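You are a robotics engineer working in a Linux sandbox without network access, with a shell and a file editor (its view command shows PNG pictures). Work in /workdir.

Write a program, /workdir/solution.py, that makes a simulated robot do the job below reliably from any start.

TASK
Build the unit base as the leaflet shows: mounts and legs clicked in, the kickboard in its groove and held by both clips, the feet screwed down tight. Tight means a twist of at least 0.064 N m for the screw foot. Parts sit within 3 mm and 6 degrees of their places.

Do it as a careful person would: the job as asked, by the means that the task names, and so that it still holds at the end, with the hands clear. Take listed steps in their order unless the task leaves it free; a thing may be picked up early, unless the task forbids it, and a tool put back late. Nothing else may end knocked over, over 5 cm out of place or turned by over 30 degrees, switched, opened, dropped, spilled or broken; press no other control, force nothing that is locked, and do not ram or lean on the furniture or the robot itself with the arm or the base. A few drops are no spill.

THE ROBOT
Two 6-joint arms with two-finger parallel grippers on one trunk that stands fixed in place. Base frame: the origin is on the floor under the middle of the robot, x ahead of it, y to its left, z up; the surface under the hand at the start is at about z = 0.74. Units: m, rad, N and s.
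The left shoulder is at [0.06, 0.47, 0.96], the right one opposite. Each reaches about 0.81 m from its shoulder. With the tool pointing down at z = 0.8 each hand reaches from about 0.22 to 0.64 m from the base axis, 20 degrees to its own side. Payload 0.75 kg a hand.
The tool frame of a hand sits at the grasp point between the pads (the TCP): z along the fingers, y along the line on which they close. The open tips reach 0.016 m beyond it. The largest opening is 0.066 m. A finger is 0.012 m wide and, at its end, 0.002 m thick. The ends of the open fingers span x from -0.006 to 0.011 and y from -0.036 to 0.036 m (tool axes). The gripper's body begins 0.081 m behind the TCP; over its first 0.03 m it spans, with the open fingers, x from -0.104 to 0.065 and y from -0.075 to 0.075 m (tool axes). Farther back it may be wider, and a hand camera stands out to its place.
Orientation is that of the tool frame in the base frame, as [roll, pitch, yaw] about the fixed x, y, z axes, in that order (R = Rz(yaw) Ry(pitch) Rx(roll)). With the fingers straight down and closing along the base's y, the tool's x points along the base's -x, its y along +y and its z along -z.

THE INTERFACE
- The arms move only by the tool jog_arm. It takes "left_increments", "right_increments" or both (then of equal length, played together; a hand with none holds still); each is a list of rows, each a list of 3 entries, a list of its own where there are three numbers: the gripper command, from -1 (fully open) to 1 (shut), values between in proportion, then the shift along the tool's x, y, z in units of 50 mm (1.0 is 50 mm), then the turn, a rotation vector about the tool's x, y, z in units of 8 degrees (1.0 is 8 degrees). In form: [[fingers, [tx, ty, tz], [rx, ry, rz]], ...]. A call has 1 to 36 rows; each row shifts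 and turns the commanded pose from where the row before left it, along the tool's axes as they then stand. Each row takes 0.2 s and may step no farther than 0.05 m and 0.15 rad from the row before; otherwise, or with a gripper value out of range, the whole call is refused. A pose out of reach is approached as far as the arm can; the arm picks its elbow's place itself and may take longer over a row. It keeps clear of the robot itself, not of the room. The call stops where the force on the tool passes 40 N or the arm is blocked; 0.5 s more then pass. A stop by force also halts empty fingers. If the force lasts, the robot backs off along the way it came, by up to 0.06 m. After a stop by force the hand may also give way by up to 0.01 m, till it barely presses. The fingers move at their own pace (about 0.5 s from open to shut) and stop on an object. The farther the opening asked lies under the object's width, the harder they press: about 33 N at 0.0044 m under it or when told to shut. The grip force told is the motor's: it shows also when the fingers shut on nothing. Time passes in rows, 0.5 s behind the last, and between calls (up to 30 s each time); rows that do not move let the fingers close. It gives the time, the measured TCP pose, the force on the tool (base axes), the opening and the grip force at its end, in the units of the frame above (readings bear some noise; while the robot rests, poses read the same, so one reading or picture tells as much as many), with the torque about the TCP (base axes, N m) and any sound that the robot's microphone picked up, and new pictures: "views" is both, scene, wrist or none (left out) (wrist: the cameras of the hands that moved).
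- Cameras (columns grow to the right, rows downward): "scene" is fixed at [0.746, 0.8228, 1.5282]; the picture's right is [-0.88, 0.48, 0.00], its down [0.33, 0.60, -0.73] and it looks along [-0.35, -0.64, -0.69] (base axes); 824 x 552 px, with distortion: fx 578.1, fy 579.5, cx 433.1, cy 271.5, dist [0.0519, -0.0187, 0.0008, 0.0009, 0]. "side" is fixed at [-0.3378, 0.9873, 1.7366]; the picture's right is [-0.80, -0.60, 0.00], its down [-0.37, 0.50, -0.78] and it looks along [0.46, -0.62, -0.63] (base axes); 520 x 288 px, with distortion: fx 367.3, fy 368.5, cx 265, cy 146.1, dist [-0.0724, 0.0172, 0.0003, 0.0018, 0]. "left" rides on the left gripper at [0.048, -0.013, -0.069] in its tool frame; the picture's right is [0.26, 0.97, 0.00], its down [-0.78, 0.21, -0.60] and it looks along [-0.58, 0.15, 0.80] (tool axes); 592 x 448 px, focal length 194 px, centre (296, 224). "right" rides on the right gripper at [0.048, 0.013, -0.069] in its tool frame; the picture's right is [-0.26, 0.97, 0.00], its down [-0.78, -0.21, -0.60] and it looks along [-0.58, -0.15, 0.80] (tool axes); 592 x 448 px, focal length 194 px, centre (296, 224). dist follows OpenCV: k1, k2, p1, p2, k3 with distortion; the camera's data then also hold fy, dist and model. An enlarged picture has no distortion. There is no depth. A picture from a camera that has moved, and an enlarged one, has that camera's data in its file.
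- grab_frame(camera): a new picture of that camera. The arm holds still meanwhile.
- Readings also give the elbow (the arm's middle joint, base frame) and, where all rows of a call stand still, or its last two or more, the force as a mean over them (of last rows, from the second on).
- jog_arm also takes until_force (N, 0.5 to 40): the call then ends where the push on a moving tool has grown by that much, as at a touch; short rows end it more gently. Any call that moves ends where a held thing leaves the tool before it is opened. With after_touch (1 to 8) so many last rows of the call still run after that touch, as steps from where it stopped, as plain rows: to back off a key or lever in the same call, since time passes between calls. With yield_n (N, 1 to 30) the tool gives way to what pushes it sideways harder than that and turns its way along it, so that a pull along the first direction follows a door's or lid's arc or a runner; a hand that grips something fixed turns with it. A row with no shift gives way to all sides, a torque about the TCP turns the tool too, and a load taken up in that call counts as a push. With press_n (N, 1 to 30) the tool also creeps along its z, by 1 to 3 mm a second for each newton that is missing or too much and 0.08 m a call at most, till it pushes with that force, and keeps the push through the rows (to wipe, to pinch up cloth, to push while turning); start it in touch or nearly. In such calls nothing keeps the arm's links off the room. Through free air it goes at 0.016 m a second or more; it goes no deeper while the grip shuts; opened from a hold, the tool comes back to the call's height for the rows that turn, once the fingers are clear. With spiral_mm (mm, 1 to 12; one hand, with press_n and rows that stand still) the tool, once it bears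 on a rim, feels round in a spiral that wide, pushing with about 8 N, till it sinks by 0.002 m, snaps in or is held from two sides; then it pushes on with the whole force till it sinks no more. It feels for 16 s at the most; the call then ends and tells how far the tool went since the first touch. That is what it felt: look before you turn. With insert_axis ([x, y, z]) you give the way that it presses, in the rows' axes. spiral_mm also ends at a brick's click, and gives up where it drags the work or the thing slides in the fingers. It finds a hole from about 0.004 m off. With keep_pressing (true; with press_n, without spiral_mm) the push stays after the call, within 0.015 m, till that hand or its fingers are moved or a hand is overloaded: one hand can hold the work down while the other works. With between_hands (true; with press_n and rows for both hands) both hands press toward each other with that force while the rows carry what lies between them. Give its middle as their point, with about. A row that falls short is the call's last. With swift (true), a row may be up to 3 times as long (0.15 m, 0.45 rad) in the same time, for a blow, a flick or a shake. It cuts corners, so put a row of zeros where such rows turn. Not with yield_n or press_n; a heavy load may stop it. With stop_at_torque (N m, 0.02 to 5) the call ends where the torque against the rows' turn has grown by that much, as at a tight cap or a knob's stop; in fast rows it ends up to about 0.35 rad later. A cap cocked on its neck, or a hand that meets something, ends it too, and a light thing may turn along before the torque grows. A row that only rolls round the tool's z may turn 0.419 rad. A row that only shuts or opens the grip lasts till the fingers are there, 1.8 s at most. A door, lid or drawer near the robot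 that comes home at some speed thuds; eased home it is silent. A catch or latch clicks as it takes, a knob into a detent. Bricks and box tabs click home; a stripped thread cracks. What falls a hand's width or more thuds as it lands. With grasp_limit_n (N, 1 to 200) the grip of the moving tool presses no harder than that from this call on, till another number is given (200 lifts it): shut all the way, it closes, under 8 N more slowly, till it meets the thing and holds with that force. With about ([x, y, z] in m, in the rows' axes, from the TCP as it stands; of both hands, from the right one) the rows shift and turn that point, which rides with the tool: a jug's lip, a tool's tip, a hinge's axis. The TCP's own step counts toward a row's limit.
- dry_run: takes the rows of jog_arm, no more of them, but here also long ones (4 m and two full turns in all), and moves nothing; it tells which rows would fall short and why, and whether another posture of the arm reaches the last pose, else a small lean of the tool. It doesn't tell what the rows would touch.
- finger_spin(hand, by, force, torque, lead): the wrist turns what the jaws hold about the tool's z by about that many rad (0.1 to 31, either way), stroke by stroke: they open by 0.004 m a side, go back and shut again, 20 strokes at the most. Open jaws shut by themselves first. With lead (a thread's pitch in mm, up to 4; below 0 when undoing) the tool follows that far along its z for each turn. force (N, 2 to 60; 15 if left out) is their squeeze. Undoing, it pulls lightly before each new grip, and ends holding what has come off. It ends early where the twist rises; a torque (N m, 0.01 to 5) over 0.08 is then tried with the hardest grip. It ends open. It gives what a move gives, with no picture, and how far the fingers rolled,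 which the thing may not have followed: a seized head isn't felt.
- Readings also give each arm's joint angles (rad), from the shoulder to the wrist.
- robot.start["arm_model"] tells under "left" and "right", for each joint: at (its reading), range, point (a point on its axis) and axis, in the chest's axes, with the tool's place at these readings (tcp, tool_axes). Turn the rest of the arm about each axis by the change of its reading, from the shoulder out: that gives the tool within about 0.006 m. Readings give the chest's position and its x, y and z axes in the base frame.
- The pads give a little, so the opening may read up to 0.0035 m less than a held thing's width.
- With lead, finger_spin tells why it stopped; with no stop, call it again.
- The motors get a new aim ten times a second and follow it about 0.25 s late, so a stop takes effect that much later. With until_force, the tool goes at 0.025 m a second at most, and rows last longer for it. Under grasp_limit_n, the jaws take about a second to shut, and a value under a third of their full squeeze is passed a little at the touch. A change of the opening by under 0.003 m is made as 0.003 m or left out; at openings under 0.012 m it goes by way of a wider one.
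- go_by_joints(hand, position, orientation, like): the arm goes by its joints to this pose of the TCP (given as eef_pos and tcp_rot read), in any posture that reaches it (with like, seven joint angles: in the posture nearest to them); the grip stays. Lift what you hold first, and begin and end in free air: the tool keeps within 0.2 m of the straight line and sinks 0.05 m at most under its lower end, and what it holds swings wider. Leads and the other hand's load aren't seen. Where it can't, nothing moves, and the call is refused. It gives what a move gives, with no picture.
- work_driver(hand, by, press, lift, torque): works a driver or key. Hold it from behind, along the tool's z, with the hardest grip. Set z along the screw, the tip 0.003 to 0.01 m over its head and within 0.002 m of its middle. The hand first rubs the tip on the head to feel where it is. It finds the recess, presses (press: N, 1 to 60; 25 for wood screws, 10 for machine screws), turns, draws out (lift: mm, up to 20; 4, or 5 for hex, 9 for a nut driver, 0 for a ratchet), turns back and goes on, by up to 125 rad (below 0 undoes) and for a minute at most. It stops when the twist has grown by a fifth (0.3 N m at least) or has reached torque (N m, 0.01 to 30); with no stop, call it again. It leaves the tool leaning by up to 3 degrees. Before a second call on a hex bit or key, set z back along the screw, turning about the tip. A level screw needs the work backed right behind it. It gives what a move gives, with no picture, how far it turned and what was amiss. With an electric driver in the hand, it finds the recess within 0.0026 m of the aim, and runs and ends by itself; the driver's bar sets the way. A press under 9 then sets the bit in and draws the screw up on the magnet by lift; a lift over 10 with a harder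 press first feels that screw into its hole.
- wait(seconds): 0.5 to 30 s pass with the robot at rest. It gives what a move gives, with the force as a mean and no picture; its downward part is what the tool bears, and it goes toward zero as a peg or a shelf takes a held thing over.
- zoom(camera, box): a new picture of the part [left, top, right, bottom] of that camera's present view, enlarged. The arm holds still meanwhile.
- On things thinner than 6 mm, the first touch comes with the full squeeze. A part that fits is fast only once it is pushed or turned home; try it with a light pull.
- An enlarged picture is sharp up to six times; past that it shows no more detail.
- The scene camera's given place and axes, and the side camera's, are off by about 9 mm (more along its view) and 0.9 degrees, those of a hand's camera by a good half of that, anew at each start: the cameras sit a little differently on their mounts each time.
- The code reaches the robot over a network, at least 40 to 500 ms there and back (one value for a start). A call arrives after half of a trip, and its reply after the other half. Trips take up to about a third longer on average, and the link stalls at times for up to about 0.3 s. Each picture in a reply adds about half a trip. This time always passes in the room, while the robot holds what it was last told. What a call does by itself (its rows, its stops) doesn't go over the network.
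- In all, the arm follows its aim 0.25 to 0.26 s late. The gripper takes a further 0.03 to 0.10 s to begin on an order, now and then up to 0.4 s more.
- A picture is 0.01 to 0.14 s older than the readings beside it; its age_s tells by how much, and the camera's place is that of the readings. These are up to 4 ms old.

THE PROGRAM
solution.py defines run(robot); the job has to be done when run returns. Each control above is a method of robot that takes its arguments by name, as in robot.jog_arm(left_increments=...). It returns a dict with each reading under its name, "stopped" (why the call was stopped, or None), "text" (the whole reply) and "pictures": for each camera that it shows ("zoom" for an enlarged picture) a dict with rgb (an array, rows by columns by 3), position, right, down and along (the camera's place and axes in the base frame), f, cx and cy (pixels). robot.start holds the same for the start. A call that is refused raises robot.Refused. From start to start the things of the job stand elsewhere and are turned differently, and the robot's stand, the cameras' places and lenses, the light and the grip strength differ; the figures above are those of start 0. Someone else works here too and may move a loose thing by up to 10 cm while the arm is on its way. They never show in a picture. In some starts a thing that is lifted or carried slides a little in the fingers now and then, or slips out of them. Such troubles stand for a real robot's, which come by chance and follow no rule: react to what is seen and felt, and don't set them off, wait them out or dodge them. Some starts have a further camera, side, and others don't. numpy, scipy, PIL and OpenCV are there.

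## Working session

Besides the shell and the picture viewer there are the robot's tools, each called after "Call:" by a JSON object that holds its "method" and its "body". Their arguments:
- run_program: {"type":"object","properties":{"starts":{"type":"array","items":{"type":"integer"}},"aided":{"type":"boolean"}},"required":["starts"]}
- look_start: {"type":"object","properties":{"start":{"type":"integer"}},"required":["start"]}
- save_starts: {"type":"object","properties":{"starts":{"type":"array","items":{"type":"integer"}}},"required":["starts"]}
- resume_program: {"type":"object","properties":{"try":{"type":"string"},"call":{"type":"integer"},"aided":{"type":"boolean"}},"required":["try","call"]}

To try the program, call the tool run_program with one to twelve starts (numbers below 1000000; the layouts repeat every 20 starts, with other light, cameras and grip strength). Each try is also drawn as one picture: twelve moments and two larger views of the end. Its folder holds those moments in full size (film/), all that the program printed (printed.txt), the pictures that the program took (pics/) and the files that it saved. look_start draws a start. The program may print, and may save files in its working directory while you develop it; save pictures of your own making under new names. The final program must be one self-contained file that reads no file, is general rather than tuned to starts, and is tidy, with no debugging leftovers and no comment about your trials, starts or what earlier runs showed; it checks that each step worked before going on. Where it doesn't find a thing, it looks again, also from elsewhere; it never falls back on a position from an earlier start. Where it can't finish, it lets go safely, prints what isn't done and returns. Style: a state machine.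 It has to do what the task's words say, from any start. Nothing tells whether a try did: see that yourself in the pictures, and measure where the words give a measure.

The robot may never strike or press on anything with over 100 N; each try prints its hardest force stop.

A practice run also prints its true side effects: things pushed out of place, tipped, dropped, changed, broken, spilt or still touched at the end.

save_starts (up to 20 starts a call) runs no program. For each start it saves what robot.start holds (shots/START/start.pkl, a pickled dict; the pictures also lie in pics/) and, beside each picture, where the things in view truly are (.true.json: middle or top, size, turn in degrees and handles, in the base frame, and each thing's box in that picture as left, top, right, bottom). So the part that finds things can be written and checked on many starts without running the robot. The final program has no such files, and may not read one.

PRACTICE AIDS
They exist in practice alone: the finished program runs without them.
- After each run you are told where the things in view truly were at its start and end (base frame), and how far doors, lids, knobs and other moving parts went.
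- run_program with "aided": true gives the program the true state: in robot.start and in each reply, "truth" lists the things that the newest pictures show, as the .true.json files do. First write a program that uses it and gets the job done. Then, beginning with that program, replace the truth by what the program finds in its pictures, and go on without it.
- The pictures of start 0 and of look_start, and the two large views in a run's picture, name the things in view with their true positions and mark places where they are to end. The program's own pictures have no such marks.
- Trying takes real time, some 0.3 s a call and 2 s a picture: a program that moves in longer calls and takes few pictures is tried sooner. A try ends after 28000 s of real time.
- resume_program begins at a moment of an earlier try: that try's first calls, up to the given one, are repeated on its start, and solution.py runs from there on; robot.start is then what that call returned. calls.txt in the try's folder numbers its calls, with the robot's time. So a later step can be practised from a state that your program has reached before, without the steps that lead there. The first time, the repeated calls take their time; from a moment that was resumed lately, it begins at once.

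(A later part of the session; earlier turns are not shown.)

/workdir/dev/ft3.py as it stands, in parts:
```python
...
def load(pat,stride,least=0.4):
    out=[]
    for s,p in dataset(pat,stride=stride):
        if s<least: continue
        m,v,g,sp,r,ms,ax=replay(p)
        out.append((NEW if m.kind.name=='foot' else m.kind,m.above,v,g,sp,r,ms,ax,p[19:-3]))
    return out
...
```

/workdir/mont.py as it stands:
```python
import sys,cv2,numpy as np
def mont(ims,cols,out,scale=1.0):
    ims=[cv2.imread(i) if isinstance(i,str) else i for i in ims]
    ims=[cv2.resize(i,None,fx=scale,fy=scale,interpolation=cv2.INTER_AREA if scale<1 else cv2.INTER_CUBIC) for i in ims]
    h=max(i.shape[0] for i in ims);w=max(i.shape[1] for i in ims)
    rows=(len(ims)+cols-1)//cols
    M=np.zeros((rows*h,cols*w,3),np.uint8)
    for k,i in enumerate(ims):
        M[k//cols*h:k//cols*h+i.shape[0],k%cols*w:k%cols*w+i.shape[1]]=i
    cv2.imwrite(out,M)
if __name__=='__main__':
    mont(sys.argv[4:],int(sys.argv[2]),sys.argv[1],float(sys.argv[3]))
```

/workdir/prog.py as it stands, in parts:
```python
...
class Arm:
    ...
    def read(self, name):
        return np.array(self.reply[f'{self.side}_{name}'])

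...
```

```bash
cd /workdir && cat src/h_robot.py src/g_plan.py
```

```text
# ------------------------------------------------------------------------ moving and looking

TABLE_POINTS = lattice(np.arange(0.2, 0.82, 0.03), np.arange(-0.75, 0.76, 0.03), [TABLE + 0.02])
ON_THE_TABLE = (0.001, 0.001, 0.0007, 0.003, 0.003, 0.005)
ON_THE_FLOOR = (0.003, 0.003, 0.0004, 0.005, 0.005, 0.005)


class Workplace:
    """The arms, what is known of the things on the table, and the ways to move and look."""

    def __init__(self, robot):
        self.robot = robot
        self.arms = [Arm(robot, 'left'), Arm(robot, 'right')]
        for arm in self.arms:
            arm.sight = View(robot.start['pictures'][arm.side], arm)
        self.active = None
        self.random = np.random.default_rng(0)
        self.floor = self.table = None
        self.seats, self.parts = make_seats(), []
        self.nipping = False  # whether there is no other way left to get at a part
        self.ground = np.maximum(bare_ground(), np.where(GRID[..., 0] < 0.58, 0.86, 0.94))
        self.ground = self.ground.astype(np.float32)

    # What is known

    def seat_pose(self, seat):
        pose = self.floor @ seat.local
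        if seat.kind is FOOT and seat.done:
            pose = pose @ at(z=FOOT_TIGHT - seat.local[2, 3])
        return pose

    def open_seats(self):
        """The seats that are not done in the first step of the leaflet that has any."""
        seats = [seat for seat in self.seats if not seat.done]
        return [seat for seat in seats if seat.kind is seats[0].kind]

    def empty_seats(self, kind):
        return [seat for seat in self.open_seats() if seat.kind is kind and not seat.filled]

    def filled_seats(self, kind):
        return [seat for seat in self.seats if seat.kind is kind and seat.filled]

    def is_on_floor(self, pose):
        return (abs(spot(inv(self.floor) @ pose)[:2]) < FLOOR_HALF).all()

    def things(self, without=()):
        """Kind and pose of each seated or loose part."""
        return ([(seat.kind, self.seat_pose(seat)) for seat in self.seats
                 if seat.filled and seat not in without]
                + [(part.kind, part.pose) for part in self.parts if part not in without])

    def space(self, without=(), parts=True):
        solids = [] if self.floor is None else [place(self.floor, FLOOR_BLOCK)]
        for kind, pose in self.things(without) if parts else ():
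            solids += solids_of(kind, pose)
        return Space(self.ground, solids)

    # Moving

    def travel(self, arm, goal):
        """Brings an arm to a posture, over everything, once the other arm has made room."""
        if self.active not in (arm, None):
            self.park(self.active)
        self.active = arm
        arm.force = np.zeros(3)
        up, across, down = self.space().route(arm, arm.within_range(goal))
        if len(up) > 2:
            arm.follow(up[1:])
        arm.trim = np.zeros(6)
        arm.anchor()
        arm.follow(np.vstack([across[::2], across[-1]]))
        if len(down) > 2:
            arm.follow(down[1:])

    def park(self, arm):
        self.active = arm
        self.travel(arm, arm.joints_for(arm.facing(np.array([0.36, 0.53 * arm.sign, 1.04]))))
        self.active = None

    # Looking

    def view(self, arm):
        return View(self.robot.grab_frame(camera=arm.side)['pictures'][arm.side], arm)

    def close_up(self, arm, points):
        """An enlarged picture of some points."""
        size = arm.sight.size
        pixels = arm.sight.project(place(inv(arm.tool() @ arm.eye), points))
        low, high = np.clip([pixels.min(0) - 18, pixels.max(0) + 18], 0, size)
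        half = size / 2 * np.clip(((high - low) / size).max(), 0.2, 1)
        middle = np.clip((low + high) / 2, half, size - half)
        box = np.r_[middle - half, middle + half].tolist()
        return View(self.robot.zoom(camera=arm.side, box=box)['pictures']['zoom'], arm)

    def outlooks(self, arm, tools, targets):
        """The safe postures among some tool poses, their cameras' places and what they show."""
        postures, space, sight = arm.joints_for(np.array(tools)), self.space(), arm.sight
        postures = postures[arm.strain(postures) < 0.5]
        postures = postures[space.headroom(arm, postures[:, None], 25) > 0.03]
        if not len(postures):
            raise Trouble('no place to look from')
        cameras = arm.tool_at(postures) @ arm.eye
        shown = sight.shows(place(sight.camera @ inv(cameras), targets), sight.hidden)
        return postures, spot(cameras), shown

    def beside(self, arm, tool, point):
        """A tool pose near a given one, from which a point is seen from above, past the load."""
        tools = at(*place(TURNS[::2], [0.055 * X])[:, 0].T) @ tool
        postures, sight = arm.joints_for(tools), arm.sight
        pixels = sight.project(place(inv(tools @ arm.eye), [point]))
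        hand = sight.project(place(inv(arm.eye), np.vstack([*arm.load, finger_points(0.035)])))
        room = np.min([norm(pixels - hand, axis=2).min(1), *(pixels[:, 0].T - 10),
                       *(sight.size * [1, 0.55] - pixels[:, 0]).T], 0)
        steepness = unit(spot(tools @ arm.eye) - point)[:, 2]
        merit = np.minimum(room, 45) + 60 * steepness - 10 * arm.strain(postures)
        merit[self.space().headroom(arm, postures[:, None], 7) < 0.005] = -np.inf
        return tools[merit.argmax()] if np.isfinite(merit.max()) else tool

    def visit(self, arm, postures):
        """Goes to each of some postures, with open jaws, and comes to rest there."""
        for q in postures:
            self.travel(arm, q)
            arm.opening = FULL_OPENING
            arm.rest()
            yield q

    def views(self, arm, targets, count, least=0.0):
        """Yields wide views of the targets, from postures unlike each other."""
        draws = self.random.uniform([0.22, -0.08, 0.92, -0.4, -0.4, -1.7],
                                    [0.66, 0.62, 1.06, 0.6, 0.4, 1.7], (900, 6))
        draws[:, 1] *= arm.sign
        postures, eyes, shown = self.outlooks(
            arm, [arm.facing(draw[:3], *draw[3:]) for draw in draws], targets)
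        distance = norm(targets - eyes[:, None], axis=2)
        worth = shown * np.minimum(0.36 / distance, 1) ** 3 * (shown.mean(1)[:, None] >= least)
        traits = np.c_[eyes / 0.25, postures[:, 3:] / 2.5]
        need, novelty, chosen = np.ones(len(targets)), np.ones(len(postures)), []
        for _ in range(count):
            best = (np.sqrt(worth @ need) * novelty).argmax()
            chosen.append(postures[best])
            need = need * (1 - 0.5 * worth[best])
            novelty = np.minimum(novelty, norm(traits - traits[best], axis=1))
        for _ in self.visit(arm, sorted(chosen, key=lambda q: q[0] * arm.sign)):
            yield self.view(arm)

    def close_views(self, arm, kind, pose, thing, count=2):
        """Enlarged, slanting and clear views of a part or a filled seat, from several sides."""
        middle, corners = spot(pose, kind.middle), place(pose, kind.corners)
        draws = self.random.uniform([-0.14, -0.04, 0.06, -0.6, -0.6, -2.6],
                                    [0.08, 0.04, 0.2, 0.9, 0.6, 2.6], (1500, 6))
        targets = corners[::len(corners) // 24]
        postures, eyes, shown = self.outlooks(
            arm, [arm.facing(middle, *draw[3:]) @ at(*-draw[:3]) for draw in draws], targets)
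        rays = eyes[:, None] - targets
        along = targets[:, None] + unit(rays)[:, :, None] * np.linspace(0.02, 0.15, 14)[:, None]
        clear = self.space(without=[thing]).gap(along, 2) > 0
        ways, distance = unit(eyes - middle), norm(eyes - middle, axis=1)
        cost = ((ways[:, 2] - 0.7) / 0.35) ** 2 + 3 * distance
        cost += 0.1 * norm(postures - arm.goal, axis=1)
        worth = (0.01 + (shown & clear).mean(1)) ** 2 * np.exp(-cost)
        chosen = []
        for _ in range(count):
            chosen.append(postures[worth.argmax()])
            worth = worth * np.minimum(norm(ways - ways[worth.argmax()], axis=1), 0.8)
        return [self.close_up(arm, corners) for _ in self.visit(arm, chosen)]

    def fit_floor(self, views, reaches, spread):
        """Fits the floor board near where it was, leaving out what other things hide."""
        solids = [ROBOT_STAND] + [solid for thing in self.things() for solid in solids_of(*thing)]
        masks = [view.hidden | grown(view.cover(solids + view.load), 5) for view in views]
        return fit_edges(FLOOR_EDGES, views, levelled(self.floor), spread, reaches, masks)

    def track_floor(self, views):
        """Follows the floor board, which may have slid; gives the fit, or None if there is none."""
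        for reaches, looseness in (((5, 3, 2), 1), ((20, 12, 7, 4, 2), [10, 10, 1, 1, 1, 10])):
            fit = self.fit_floor(views, reaches, np.multiply(ON_THE_TABLE, looseness))
            if fit.share > 0.8 or fit.expected < 20:
                self.floor = fit.pose
                return fit
        return None

    def below(self, seat):
        """The filled seats that a seat stands on, from the floor board up."""
        return [other for other in self.seats[:self.seats.index(seat)]
                if norm((other.local - seat.local)[:2, 3]) < 0.001]

    def track_post(self, arm, seats, held):
        """Follows the floor board by the parts that stand in one hole; False if none is seen."""
        main = seats[:2][-1]
        post = replace(main.kind, pieces=[place(inv(main.local) @ seat.local, piece)
                                          for seat in seats for piece in seat.kind.pieces])
        pose, top = self.seat_pose(main), post.holds[0][0] * Z
        view = self.close_up(arm, place(pose, post.corners))
        others = self.things(without=seats) + [held]
        fit = fit_part(post, pose, [view], others, ON_THE_FLOOR, FLOOR_TOP)
        seen = fit.share > 0.6 and fit.matched > 40
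        if seen:
            self.floor = at(*spot(fit.pose, top) - spot(pose, top)) @ self.floor
        return seen


# ------------------------------------------------------------------------------------ planning

TURNS = rz(np.arange(36) * np.pi / 18)
LEANS = np.array([0] + [sign * lean for lean in (10, 20, 30, 40, 50, 60, 75, 90, 110, 130)
                        for sign in (1, -1)])
HOVER = 0.02
LIFT = at(z=0.045)
STROKE = np.linspace(-2.7, 2.7, 39)
KICKBOARD_LEAN = at(y=-0.004) @ rx(0.15) @ at(y=0.008)


@dataclass(eq=False)
class Move:
    """One pick and put. It ends in a seat, or else at a free place for a new grasp."""
    arm: Arm
    part: Part
    held: np.ndarray  # the part's pose in the tool frame
    width: float      # of the part between the jaws
    opening: float    # of the jaws as they come around it
    goal: np.ndarray  # the part's pose at the end, in the floor board's frame
    seat: Seat
    origin: np.ndarray = None  # the tool's pose where it took the part
    failures: int = 0
    landings: list = field(default_factory=list)  # where it has come down on the seat's rim
    drift: np.ndarray = 0.0  # how far it tends to stray from its aim on the way down


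class Grips:
    """The ways to take a kind of part: tool poses in the part's frame, up to its own symmetry.

    A leg that is taken from the side sits more safely deep in the jaws, where there is room.
    nipping: a leg may also be nipped by one end with the very fingertips, which reach farther.
    """

    def __init__(self, kind, nipping=False):
        turns = ([0] if kind.round else [0, 180] if kind is KICKBOARD
                 else [side + skew for side in (90, 270) for skew in (0, -15, 15, -30, 30)])
        rows = [(turn, lean, height, width, 0) for height, width, steepest in kind.holds
                for lean in LEANS[abs(LEANS) <= steepest] for turn in turns]
        if kind is LEG:
            rows += [(*row[:4], 0.004) for row in rows if abs(row[1]) >= 40]
        if kind is LEG and nipping:
            rows += lattice((0, 2.5, 5, 7.5), (-100, -90, -80, 80, 90, 100), (0.01, 0.075),
                            [0.032], [-0.006]).tolist()
        turn, lean, height, self.widths, depth = np.array(rows, float).T
        self.kind, self.openings = kind, self.widths + np.where(depth < 0, 0.005, JAW_ROOM)
        self.tools = (rz(np.radians(turn)) @ at(z=height) @ ry(np.radians(180 - lean))
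                      @ at(*-PAD) @ at(z=depth))
        self.penalty = (0.15 * (height != height[0]) + 0.3 * np.sin(2 * np.radians(turn)) ** 2
                        + 5 * (depth < 0) - 0.15 * (depth > 0))

    def rate(self, arms, space, pose, hover):
        """For each arm and grip, the least cost of holding the part at a pose, and the tool there.

        hover: a displacement of the part that has to be in reach as well.
        """
        tools = pose @ TURNS[:None if self.kind.round else 1, None] @ self.tools
        costs = np.zeros((len(arms),) + tools.shape[:2])
        for arm, cost in zip(arms, costs):
            q = arm.joints_for(tools)
            cost += (0.6 * arm.strain(q) + 0.6 * arm.strain(arm.joints_for(hover @ tools))
                     + 0.5 * (1 + tools[..., 2, 2]) + 2 * tools[..., 2, 1] ** 2)
            cost[tools[..., 2, 2] > -0.4] = np.inf
            for opening in set(self.openings):
                check = np.isfinite(cost) & (self.openings == opening)
                cost[check] += space.crowding(arm, q[check], opening)
        return costs.min(1), tools[costs.argmin(1), np.arange(len(self.tools))]

    def rate_resting(self, arms, space, pose):
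        return self.rate(arms, space, pose, LIFT)

    def rate_seat(self, arms, space, pose):
        """As rate, for pressing the part into a seat, which is surer with an upright tool."""
        lean = pose @ KICKBOARD_LEAN @ inv(pose) if self.kind is KICKBOARD else np.eye(4)
        costs, tools = self.rate(arms, space, pose, at(z=self.kind.entry + HOVER) @ lean)
        return costs + 3.5 * (1 + tools[..., 2, 2]) + 0.2 * (tools[..., 2, 0] > 0.05), tools


def free_places(work, space):
    """A few roomy places on the table, well apart and as near to both arms as may be."""
    room = CELL * ndimage.distance_transform_edt(work.table & (space.heights < TABLE + 0.002))
    points = lattice(np.arange(0.24, 0.62, 0.01), np.arange(-0.45, 0.45, 0.01), [TABLE])
    points = points[look_up(room, points) > 0.05]
    worth = 3 * np.minimum(look_up(room, points), 0.08) - norm(points - (0.35, 0, TABLE), axis=1)
    chosen = []
    for point in points[np.argsort(-worth)]:
        if all(norm(point - other) > 0.09 for other in chosen):
            chosen.append(point)
    return [at(*point) for point in chosen[:6]]


def stations(work, kind, space):
    """Free poses in which a part can be set down for a new grasp, upright or on its side."""
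    if kind is KICKBOARD:
        return []
    table = free_places(work, space)
    small = lattice((-0.09, -0.045, 0, 0.045, 0.09), (-0.055, 0.01, 0.08))
    poses = [where @ kind.resting(0, yaw) for yaw in np.arange(1 if kind.round else 4) * np.pi / 2
             for where in [*work.floor @ at(*small.T), *table]]
    poses += [where @ kind.resting(tilt, yaw) for tilt in kind.tilts if 80 < tilt < 120
              for where in [*work.floor @ at(y=[-0.035, 0.05]), *table]
              for yaw in np.arange(12) * np.pi / 6]
    corners = place(np.array(poses), kind.corners)
    corners[..., 2] = corners[..., 2].min(1, keepdims=True)
    return [pose for pose, gap in zip(poses, space.gap(corners, 25)) if gap > -0.004]


def rate_taking(work, grips, part):
    """For each arm and grip, the cost of picking a part up, and the tool's pose for it."""
    costs, tools = grips.rate_resting(work.arms, work.space(without=[part]), part.pose)
    return costs + grips.penalty + 0.4 * part.failures * work.random.random(costs.shape), tools


def cheapest_move(work, grips, takes, puts):
    """The best move from some (part, costs, tools) to some (seat, costs, tools), or None."""
    totals = np.array([[take[1] + put[1] for put in puts] for take in takes])
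    if not np.isfinite(totals).any():
        return None
    which, end, side, grip = np.unravel_index(totals.argmin(), totals.shape)
    (part, _, take_tools), (seat, _, put_tools) = takes[which], puts[end]
    held = inv(take_tools[side, grip]) @ part.pose
    return Move(work.arms[side], part, held, grips.widths[grip], grips.openings[grip],
                inv(work.floor) @ put_tools[side, grip] @ held, seat)


def plan_move(work, parts, seats):
    """The first move on the cheapest way of one of the parts into one of the seats, or None.

    A part goes first if it would be hard to get at once these seats are filled.
    """
    grips, arms = Grips(parts[0].kind, work.nipping), work.arms
    space = work.space(without=parts if len(parts) == 1 else ())
    takes = [(part, *rate_taking(work, grips, part)) for part in parts]
    puts = [(seat, *grips.rate_seat(arms, space, work.seat_pose(seat))) for seat in seats]
    onward = np.min([costs for _, costs, _ in puts], 0)
    hardest = max((costs + onward).min() for _, costs, _ in takes)
    places = stations(work, grips.kind, space) if hardest > 1.2 else []
    if places:
        rests, tools = zip(*(grips.rate_resting(arms, space, pose) for pose in places))
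        rests = np.array(rests) + 0.5 * grips.penalty
        for _ in range(3):
            costs = rests + 1.0 + (rests + onward).min((1, 2), keepdims=True)
            onward = np.minimum(onward, costs.min(0))
        puts += zip(itertools.repeat(None), costs, tools)
    later = Space(work.space(without=parts).heights,
                  [solid for seat in seats for solid in solids_of(seat.kind, work.seat_pose(seat))])
    takes = [(part, costs - min(grips.rate_resting(arms, later, part.pose)[0].min(), 8), tools)
             for part, costs, tools in takes]
    return cheapest_move(work, grips, takes, puts)


def plan_aside(work, part):
    """A move that puts a part out of the way, somewhere else on the table; or None."""
    grips, space = Grips(part.kind), work.space(without=[part])
    puts = [(None, *grips.rate_resting(work.arms, space, pose))
            for pose in stations(work, part.kind, space)
            if norm(spot(pose) - spot(part.pose)) > 0.15 and not work.is_on_floor(pose)]
    puts = [(seat, costs + costs.min(), tools) for seat, costs, tools in puts]
    return cheapest_move(work, grips, [(part, *rate_taking(work, grips, part))], puts)


def plan_put(work, move, seats):
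    """Gives the part in hand a new goal: a seat, else a free place, else where it came from."""
    grips, space, arms = Grips(move.part.kind), work.space(), [move.arm]
    grips.tools, grips.openings = inv(move.held)[None], np.array([move.opening])
    options = [(0, seat, grips.rate_seat(arms, space, work.seat_pose(seat))) for seat in seats]
    options += [(5, None, grips.rate_resting(arms, space, pose))
                for pose in stations(work, grips.kind, space)]
    lowest = place(np.array([move.part.pose, move.origin @ move.held]), grips.kind.corners).min(1)
    back = at(z=lowest[0, 2] - lowest[1, 2]) @ move.origin
    options += [(20, None, (np.zeros((1, 1)), back[None, None]))]
    _, move.seat, (_, tools) = min(options, key=lambda option: option[0] + option[2][0].item())
    move.goal, move.landings = inv(work.floor) @ tools[0, 0] @ move.held, []


def plan_hold(work, seats, shift=np.zeros(3)):
    """The best way to take hold of the part in one of some seats, and to keep it over a shift."""
    options = []
    for seat in seats:
        grips, pose = Grips(seat.kind), work.floor @ (seat.local if seat.done else seat.seen)
        costs, tools = grips.rate(work.arms, work.space(without=[seat]), pose, at(*shift) @ LIFT)
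        costs += grips.penalty + 2 * (1 + tools[..., 2, 2])
        side, grip = np.unravel_index(costs.argmin(), costs.shape)
        lever = spot(pose) - spot(work.floor)
        swing = 8 * abs(np.cross(lever, unit(shift))[2]) - 3 * lever @ unit(shift)
        options.append((costs.min() + swing,
                        Move(work.arms[side], Part(seat.kind, pose), inv(tools[side, grip]) @ pose,
                             grips.widths[grip], grips.openings[grip], seat.local, seat)))
    cost, move = min(options, key=lambda option: option[0], default=(np.inf, None))
    return move if np.isfinite(cost) else None


def likeliest_mouth(play, landings):
    """Where a seat's mouth most likely is, now that some places were found to be rim."""
    places = play * lattice(*[np.linspace(-5, 5, 31)] * 2, [0])

    def opens_at(points):
        return np.exp(-(norm((points[..., None, :] - places)[..., :2], axis=-1) / play) ** 4)

    belief = np.exp(-norm(places, axis=1) / 0.0005)
    for landing in landings:
        belief *= 1 - 0.85 * opens_at(landing)
    return places[(opens_at(places) @ belief).argmax()]


def drawn_back(tool, distance):
    """A tool pose raised as steeply as a part between the open jaws allows."""
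    return at(*distance * unit(Z - tool[2, 1] * tool[:3, 1])) @ tool


def screwing_posture(arm, foot):
    """The posture at the start of a stroke: the tool's axis on that of an upright foot."""
    tool = arm.facing(spot(foot) + (FOOT.holds[0][0] + PAD[2]) * Z)
    return np.r_[arm.joints_for(tool)[:5], STROKE[0]]


def plan_screwing(work, seat):
    """The arm that can turn the foot in a seat, or None."""
    def strain(arm):
        return arm.strain(screwing_posture(arm, at(z=0.02) @ work.floor @ seat.local))
    arm = min(work.arms, key=strain)
    return arm if np.isfinite(strain(arm)) else None


def clear_shifts(work, stride):
    """The shifts over which the floor board stays on the table and touches nothing."""
    shifts = stride * lattice(np.arange(-0.18 // stride, 0.061 / stride),
                              np.arange(-0.14 // stride, 0.141 / stride), [0])
    loose = Space(work.ground, [solid for part in work.parts
                                for solid in solids_of(part.kind, part.pose)])
    cells = CELL * (np.stack(np.indices((181, 181)), -1) - 90)
    stamp = np.float32((abs(cells @ work.floor[:2, :2]) < FLOOR_HALF + 0.008).all(-1))
    overlap = cv2.filter2D(np.float32(loose.heights > TABLE + 0.002), -1, stamp)
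    swept = look_up(overlap, spot(work.floor) + shifts[:, None] * np.linspace(0, 1, 30)[:, None])
    holes = place(work.floor, np.pad(HOLES, ((0, 0), (0, 1)))) + shifts[:, None]
    borne = look_up(ndimage.binary_erosion(work.table, iterations=5), holes).all(1)
    nearest = 0.33 if work.open_seats()[0].kind is FOOT else 0.35
    return shifts[borne & (np.diff(swept, axis=1) < 0.5).all(1)
                  & (work.floor[0, 3] + shifts[:, 0] > nearest)]


def plan_shift(work):
    """A clear shift of the floor board that brings its open seats within easy reach, or None.

    The kickboard creeps along its groove when the board is dragged, so the board is put right
    for the feet before it goes in.
    """
    kind, shifts = work.open_seats()[0].kind, np.vstack([np.zeros(3), clear_shifts(work, 0.005)])
    easy, bearable = (0.6, 0.02) if kind.snaps else (0.548, 0.005 if kind is KICKBOARD else 0.022)
    beyond = 0.0
    for seat in work.seats:
        if seat.kind in (KICKBOARD, FOOT) and not seat.done:
            points = spot(work.seat_pose(seat), -0.02 * Y * (seat.kind is KICKBOARD)) + shifts
            reach = np.min([norm((points - arm.shoulder)[:, :2], axis=1) for arm in work.arms], 0)
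            beyond = np.hypot(beyond, np.maximum(reach - (easy if seat.kind is FOOT else 0.6), 0))
    best = (beyond + 0.03 * norm(shifts, axis=1)).argmin()
    gain = beyond[0] - beyond[best]
    return shifts[best] if beyond[0] > bearable and gain > (0.02 if kind.snaps else 0.004) else None


def plan_drag(work, shift):
    """A hold on a bare mount or leg and the first stretch of a shift of the board, or None."""
    if shift is None:
        return None
    tops = {tuple(seat.local[:2, 3]): seat for seat in work.seats if seat.filled}
    shift = shift / np.ceil(norm(shift) / 0.07)
    move = plan_hold(work, [seat for seat in tops.values() if seat.done and seat.kind.snaps], shift)
    return move and (move, shift)


def clearances(work, parts):
    """The changes after which one of some parts could be picked up, the most useful first.

    Each is a shift of the floor board and None, or None and a loose part that has to go.
    """
    grips, options = Grips(parts[0].kind, work.nipping), []
    changes = [(shift, None) for shift in clear_shifts(work, 0.02) if shift.any()]
    changes += [(None, other) for other in work.parts if other not in parts
                and min(norm(spot(other.pose) - spot(part.pose)) for part in parts) < 0.25]
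    for shift, other in changes:
        trial = copy.copy(work)
        trial.parts = [part for part in work.parts if part is not other]
        trial.floor = work.floor if other else at(*shift) @ work.floor
        cost = min(rate_taking(trial, grips, part)[0].min() for part in parts)
        options.append((cost + (0.8 if other else 5 * norm(shift)), shift, other))
    return [option[1:] for option in sorted(options, key=lambda option: option[0])
            if np.isfinite(option[0])]
```

```bash
cd /workdir && P=runs/038_start202/pics && python3 mont.py v/a.png 3 0.75 $P/1499_zoom.png $P/1514_zoom.png $P/1553_zoom.png $P/1567_zoom.png $P/1572_zoom.png $P/1578_zoom.png $P/1590_zoom.png $P/1600_zoom.png $P/1647_zoom.png $P/1660_zoom.png $P/1672_zoom.png $P/1684_zoom.png $P/1700_zoom.png $P/1995_zoom.png $P/2024_zoom.png; P=runs/038_start210/pics && python3 mont.py v/b.png 3 0.75 $P/854_zoom.png $P/867_zoom.png $P/868_left.png $P/874_right.png $P/880_zoom.png $P/881_left.png $P/892_zoom.png $P/893_left.png $P/912_zoom.png $P/913_left.png $P/931_zoom.png $P/932_left.png
```

```text
(no output)
```

View /workdir/v/a.png

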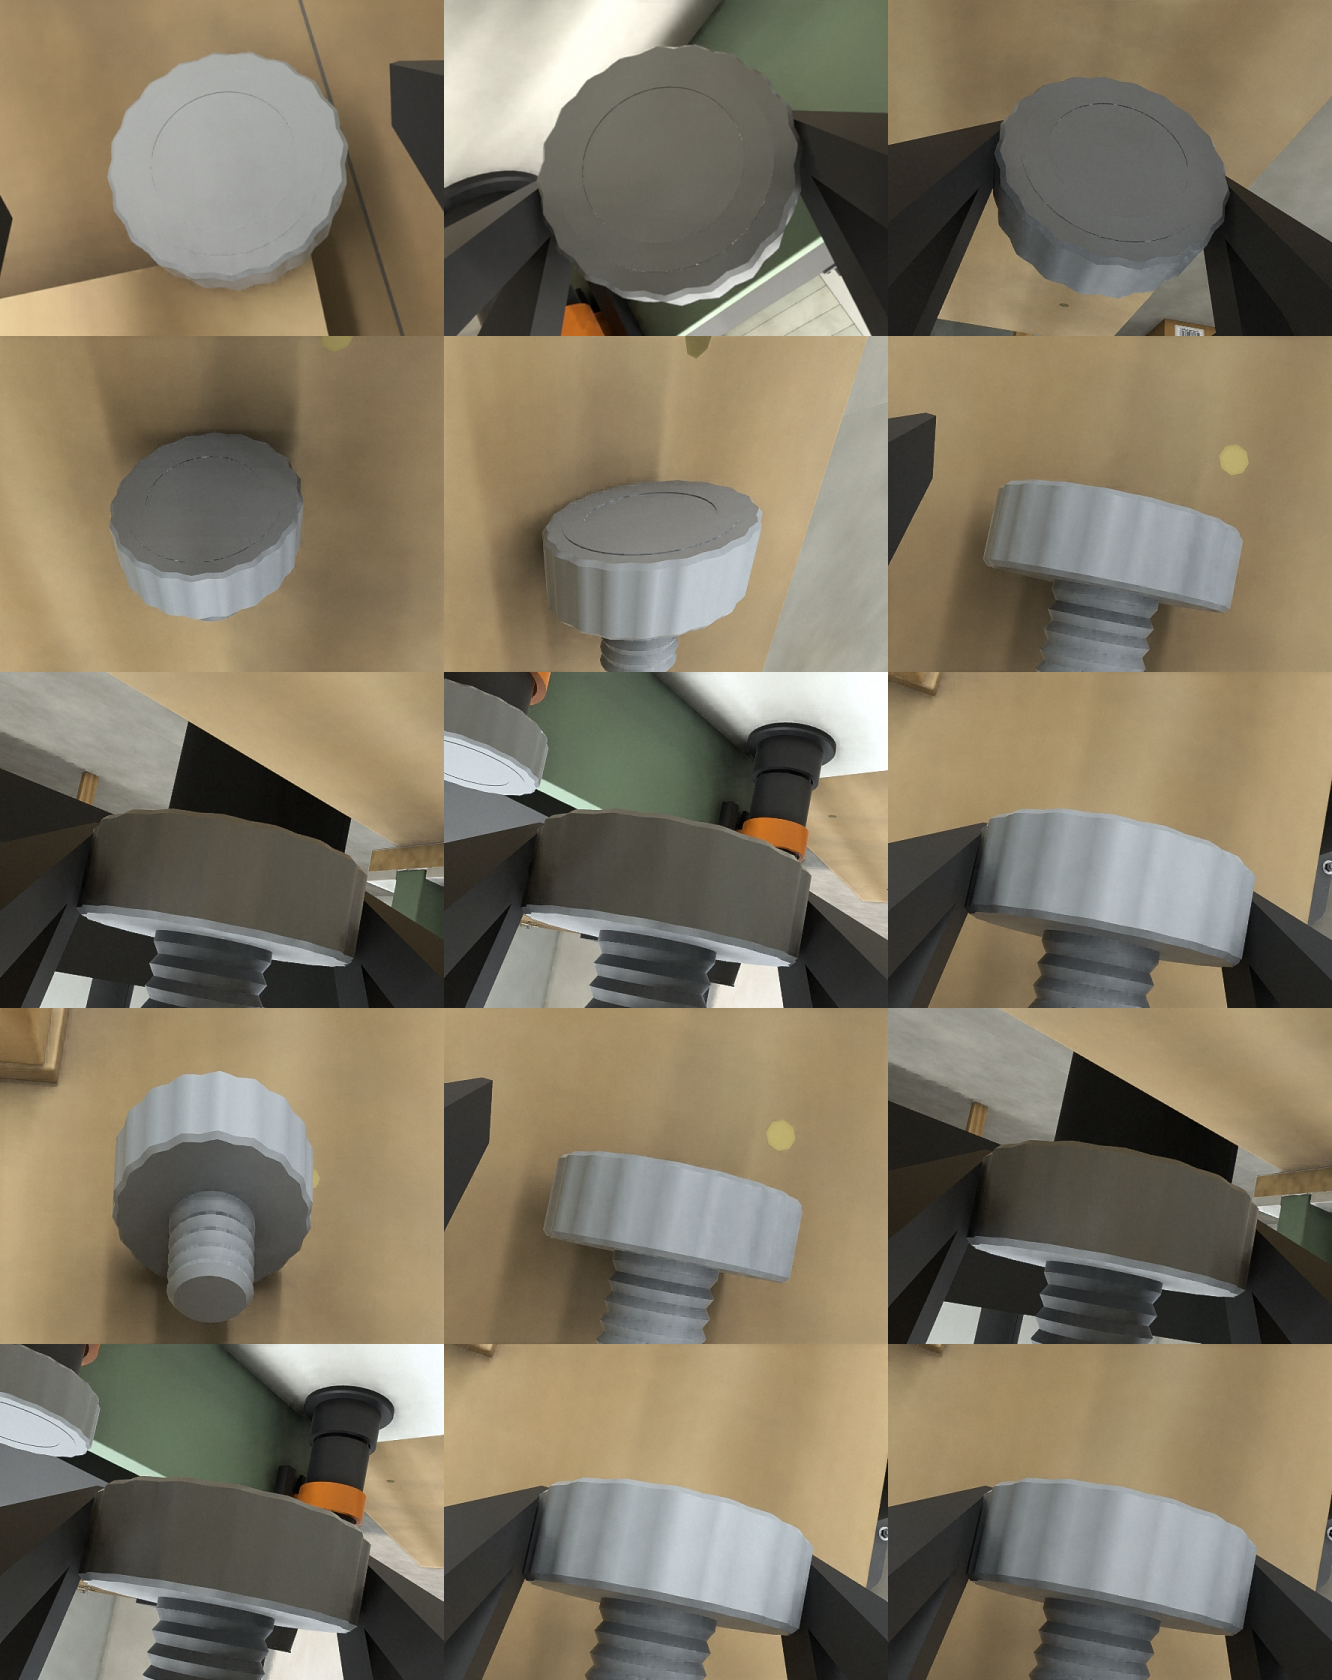

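View /workdir/v/b.png

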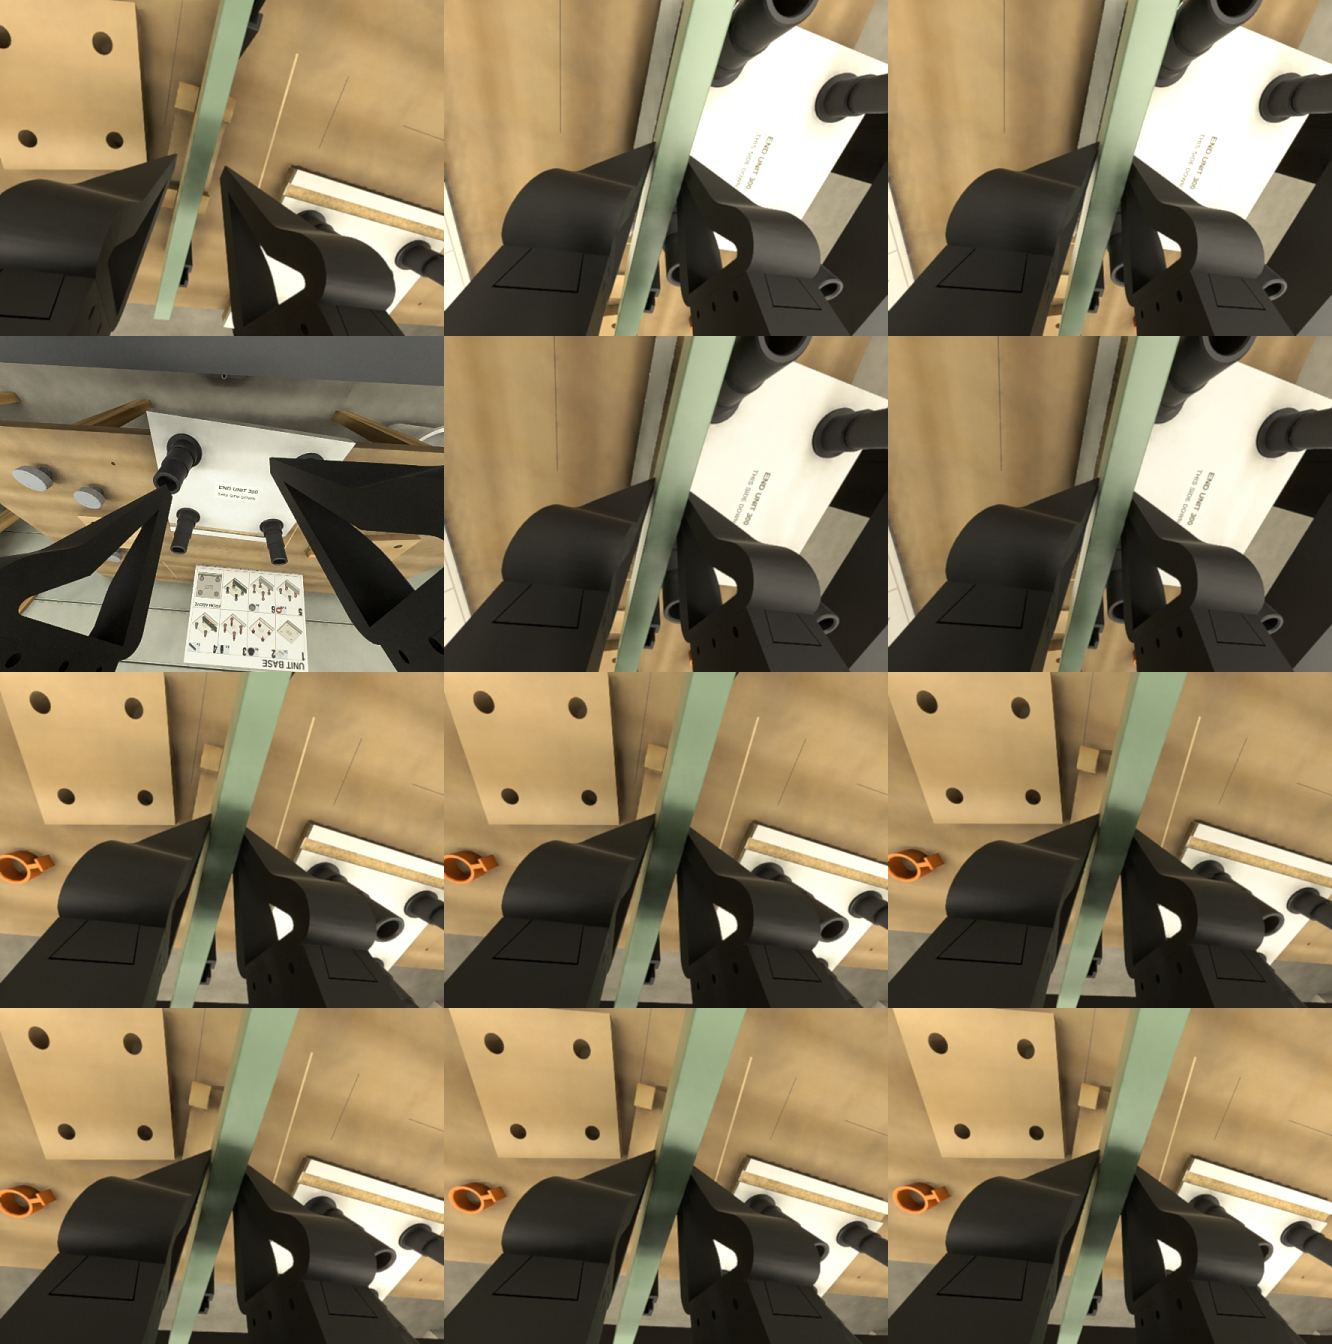

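```bash
cd /workdir && python3 - <<'E'
import json,glob,numpy as np
np.set_printoptions(precision=3,suppress=True)
P='runs/038_start202/pics/'
fs=sorted(glob.glob(P+'*.json'),key=lambda f:int(f.split('/')[-1].split('_')[0]))
print(open(fs[-1]).read()[:600])
for f in fs:
    n=int(f.split('/')[-1].split('_')[0])
    if 1440<n<1705:
        d=json.load(open(f))
        print(f.split('/')[-1],np.array(d['position']),'along',np.array(d['along']),'down',np.array(d['down']))
E
cat src/b_parts.py
```

```text
{"position": [0.2885, 0.2682, 0.8878], "right": [-0.9874, -0.0889, 0.1309], "down": [-0.0911, 0.9958, -0.0106], "along": [-0.1294, -0.0223, -0.9913], "f": 681.0, "cx": 294.8, "cy": 337.6, "age_s": 0.038}
1444_zoom.json [0.28  0.09  0.926] along [-0.074 -0.614 -0.786] down [-0.176 -0.768  0.616]
1482_zoom.json [0.223 0.03  0.925] along [ 0.614  0.109 -0.781] down [0.754 0.209 0.622]
1488_zoom.json [ 0.506 -0.237  0.889] along [ 0.774 -0.585 -0.243] down [ 0.22  -0.112  0.969]
1493_zoom.json [ 0.531 -0.436  0.888] along [ 0.171  0.582 -0.795] down [0.959 0.087 0.269]
1499_zoom.json [ 0.562 -0.334  0.891] along [-0.138  0.008 -0.99 ] down [-0.22  -0.975  0.022]
1514_zoom.json [ 0.376 -0.086  0.849] along [-0.858  0.4   -0.323] down [-0.032  0.585  0.81 ]
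1515_right.json [ 0.376 -0.086  0.849] along [-0.858  0.4   -0.323] down [-0.032  0.585  0.81 ]
1528_zoom.json [0.321 0.068 0.916] along [-0.014 -0.977 -0.212] down [ 0.347 -0.203  0.915]
1533_zoom.json [ 0.161 -0.033  0.97 ] along [ 0.095 -0.642 -0.761] down [-0.697 -0.589  0.409]
1539_zoom.json [ 0.379 -0.043  0.872] along [-0.826  0.121 -0.551] down [-0.507  0.27   0.819]
1553_zoom.json [0.299 0.186 0.863] along [-0.05   0.844 -0.534] down [-0.178  0.519  0.836]
1554_left.json [0.299 0.186 0.863] along [-0.05   0.844 -0.534] down [-0.178  0.519  0.836]
1567_zoom.json [0.262 0.131 0.894] along [ 0.302  0.909 -0.288] down [-0.128  0.338  0.932]
1572_zoom.json [0.37  0.212 0.87 ] along [-0.068  0.844 -0.532] down [0.441 0.503 0.743]
1578_zoom.json [0.298 0.269 0.89 ] along [-0.166 -0.008 -0.986] down [-0.096  0.995  0.008]
1590_zoom.json [0.355 0.301 0.821] along [-0.834 -0.539 -0.121] down [ 0.015 -0.241  0.97 ]
1596_right.json [0.168 0.019 0.964] along [ 0.836 -0.213 -0.506] down [ 0.207 -0.731  0.65 ]
1600_zoom.json [0.421 0.121 0.913] along [-0.621 -0.769 -0.149] down [ 0.04  -0.222  0.974]
1606_right.json [ 0.238 -0.029  1.016] along [ 0.757  0.05  -0.652] down [ 0.632 -0.311  0.71 ]
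1611_zoom.json [0.288 0.268 0.889] along [-0.126 -0.015 -0.992] down [-0.092  0.996 -0.003]
1617_right.json [ 0.339 -0.096  1.059] along [ 0.071  0.394 -0.916] down [-0.591  0.757  0.279]
1622_zoom.json [0.288 0.268 0.89 ] along [-0.126 -0.015 -0.992] down [-0.097  0.995 -0.003]
1628_right.json [ 0.229 -0.273  0.978] along [ 0.414  0.755 -0.508] down [-0.268  0.634  0.725]
1633_zoom.json [0.287 0.267 0.889] along [-0.136 -0.014 -0.991] down [-0.088  0.996 -0.002]
1639_right.json [ 0.318 -0.084  0.991] along [ 0.1    0.384 -0.918] down [-0.129  0.92   0.371]
1642_right.json [0.318 0.012 1.024] along [ 0.575 -0.281 -0.768] down [ 0.41  -0.714  0.568]
1647_zoom.json [0.287 0.266 0.889] along [-0.129 -0.016 -0.992] down [-0.087  0.996 -0.004]
1648_left.json [0.287 0.266 0.889] along [-0.129 -0.016 -0.992] down [-0.087  0.996 -0.004]
1660_zoom.json [0.278 0.378 0.893] along [ 0.022 -0.072 -0.997] down [ 0.09   0.994 -0.07 ]
1665_zoom.json [0.384 0.197 0.864] along [-0.65   0.462 -0.603] down [-0.016  0.785  0.619]
1672_zoom.json [0.305 0.265 0.888] along [-0.22   0.004 -0.976] down [-0.091  0.996  0.025]
1684_zoom.json [0.358 0.298 0.822] along [-0.835 -0.536 -0.125] down [ 0.006 -0.235  0.972]
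1690_right.json [0.159 0.015 0.982] along [ 0.82   0.211 -0.533] down [0.404 0.447 0.798]
1693_right.json [ 0.296 -0.175  0.955] along [ 0.404  0.795 -0.452] down [0.137 0.436 0.889]
1696_right.json [0.399 0.013 1.044] along [ 0.515 -0.129 -0.847] down [ 0.548 -0.711  0.441]
1700_zoom.json [0.421 0.118 0.913] along [-0.619 -0.77  -0.152] down [ 0.042 -0.227  0.973]


# ------------------------------------------------------------------------------------- parts

TABLE = 0.74
FLOOR_HALF = np.array([0.15, 0.14])
FLOOR_THICKNESS = 0.018
GROOVE = (-0.1208, -0.1033)
HOLES = lattice((-0.1, 0.1), (-0.068, 0.09))
HOLE_RADIUS = 0.0075
PAD = np.array([0.003, 0.0, 0.006])


def lathe(*rings):
    """Corners of a convex turned shape, from (radius, height) pairs in mm."""
    angle = np.arange(48) * np.pi / 24
    return np.concatenate([np.c_[r * np.cos(angle), r * np.sin(angle), np.full(48, z)]
                           for r, z in rings]) / 1000


def block(xs, ys, zs):
    """Corners of a box, from its limits in mm."""
    return lattice(xs, ys, zs) / 1000


@dataclass(eq=False)
class Kind:
    """A kind of part. Its frame lies at the end that goes down, with z along its axis."""
    name: str
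    colour: str
    pieces: list        # convex pieces that make up its shape
    tilts: tuple        # the tilts (degrees) at which it can rest on a level top
    holds: list         # height, width and steepest lean (degrees) of each place to grip it
    entry: float        # how far it goes down from the rim of its seat
    play: float         # how far off the middle of its seat it still goes in
    snaps: bool = False
    round: bool = True
    convex: bool = False
    halt: float = 0.0   # how far over its seat it stops, to be aimed anew

    def __post_init__(self):
        self.corners = np.concatenate(self.pieces)
        self.hulls = [self.corners] if self.convex else self.pieces
        self.caught = self.halt + min(0.55 * (self.entry - self.halt), 0.006)
        self.middle = np.array([0.0, 0.0, self.corners[:, 2].max() / 2])
        self.flip = at(*self.middle) @ ry(np.pi) @ at(*-self.middle)

    def resting(self, tilt, yaw):
        """The pose in which it rests on the plane z = 0, with its middle over the origin."""
        pose = rz(yaw) @ rx(np.radians(tilt)) @ at(*-self.middle)
        return at(z=-place(pose, self.corners)[:, 2].min()) @ pose


RAILS = [block((x - 13, x + 13), (8, 16), (45, 82)) for x in (-100, 100)]
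KICKBOARD_STAND = block((-65, 65), (-31, 31), (-5, 27))
FLOOR_BLOCK = block((-150, 150), (-140, 140), (-18, 0))
ROBOT_STAND = block((-300, 175), (-900, 900), (740, 835))
HOLDER = block((-76, 76), (-76, 76), (0, 17))
MOUNT = Kind('mount', 'black', [lathe((7, 0), (7, 10)), lathe((28, 10.5), (28, 14), (27, 15)),
                                lathe((20.5, 15), (20.5, 35))],
             (0, 27, 109, 180), [(0.03, 0.041, 60)], 0.0105, 0.0005, snaps=True)
LEG = Kind('leg', 'black', [lathe((15, 0), (16, 1), (16, 20)), lathe((18, 20), (18, 52)),
                            lathe((16, 52), (16, 84), (15, 85))],
           (0, 90), [(0.069, 0.032, 90), (0.042, 0.036, 130)], 0.020, 0.001, snaps=True)
KICKBOARD = Kind('kickboard', 'green',
                 [block((x, x + 30), (-8, 8), (0, 88)) for x in range(-150, 150, 30)],
                 (0, 90), [(0.068, 0.016, 40)], 0.005, 0.004, round=False, convex=True)
CLIP = Kind('clip', 'orange', [lathe((20.5, 0), (20.5, 16)), block((-3, 3), (-33, -19), (0, 16)),
                               block((-8.7, 8.7), (-35, -32), (0, 16))],
            (0,), [(0.013, 0.041, 40)], 0.033, 0.001, round=False, halt=0.023)
FOOT = Kind('foot', 'grey', [lathe((9, 0), (10.3, 2), (10.3, 20)),
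                             lathe((23.6, 20), (24.6, 21), (24.6, 35), (23.6, 36))],
            (0, 52, 90, 180), [(0.030, 0.0495, 130)], 0.0085, 0.001)
KINDS = (MOUNT, LEG, KICKBOARD, CLIP, FOOT)
FOOT_TIGHT = 0.0695
FOOT_PITCH = 0.004


@dataclass(eq=False)
class Part:
    """A loose part and where it was last seen."""
    kind: Kind
    pose: np.ndarray
    failures: int = 0


@dataclass(eq=False)
class Seat:
    """A place for a part, in the frame of the floor board's upper face."""
    kind: Kind
    local: np.ndarray
    seen: np.ndarray = None  # where its part was last seen to sit
    filled: bool = False
    snapped: bool = False
    done: bool = False
    tries: int = 0           # how often its part was seen to be not quite home


def make_seats():
    """All seats, in the order of the leaflet's steps."""
    return ([Seat(MOUNT, at(x, y, -0.0105)) for x, y in HOLES]
            + [Seat(LEG, at(x, y, 0.0045)) for x, y in HOLES]
            + [Seat(KICKBOARD, at(0.0, np.mean(GROOVE), -0.005))]
            + [Seat(CLIP, at(x, y, 0.0565)) for x, y in HOLES if y < 0]
            + [Seat(FOOT, at(x, y, 0.081)) for x, y in HOLES])


def aim_clips(seats, kickboard):
    """Turns the clips' seats so that their tabs point at the rails of the seated kickboard."""
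    for seat in (seat for seat in seats if seat.kind is CLIP):
        hole = spot(seat.local)
        way = spot(kickboard, (hole[0], 0.0105, 0.06)) - hole
        seat.local = at(*hole) @ rz(np.arctan2(way[0], -way[1]))


def solids_of(kind, pose):
    """The convex solids that a part takes up."""
    return [place(pose, piece) for piece in kind.pieces + (RAILS if kind is KICKBOARD else [])]
```

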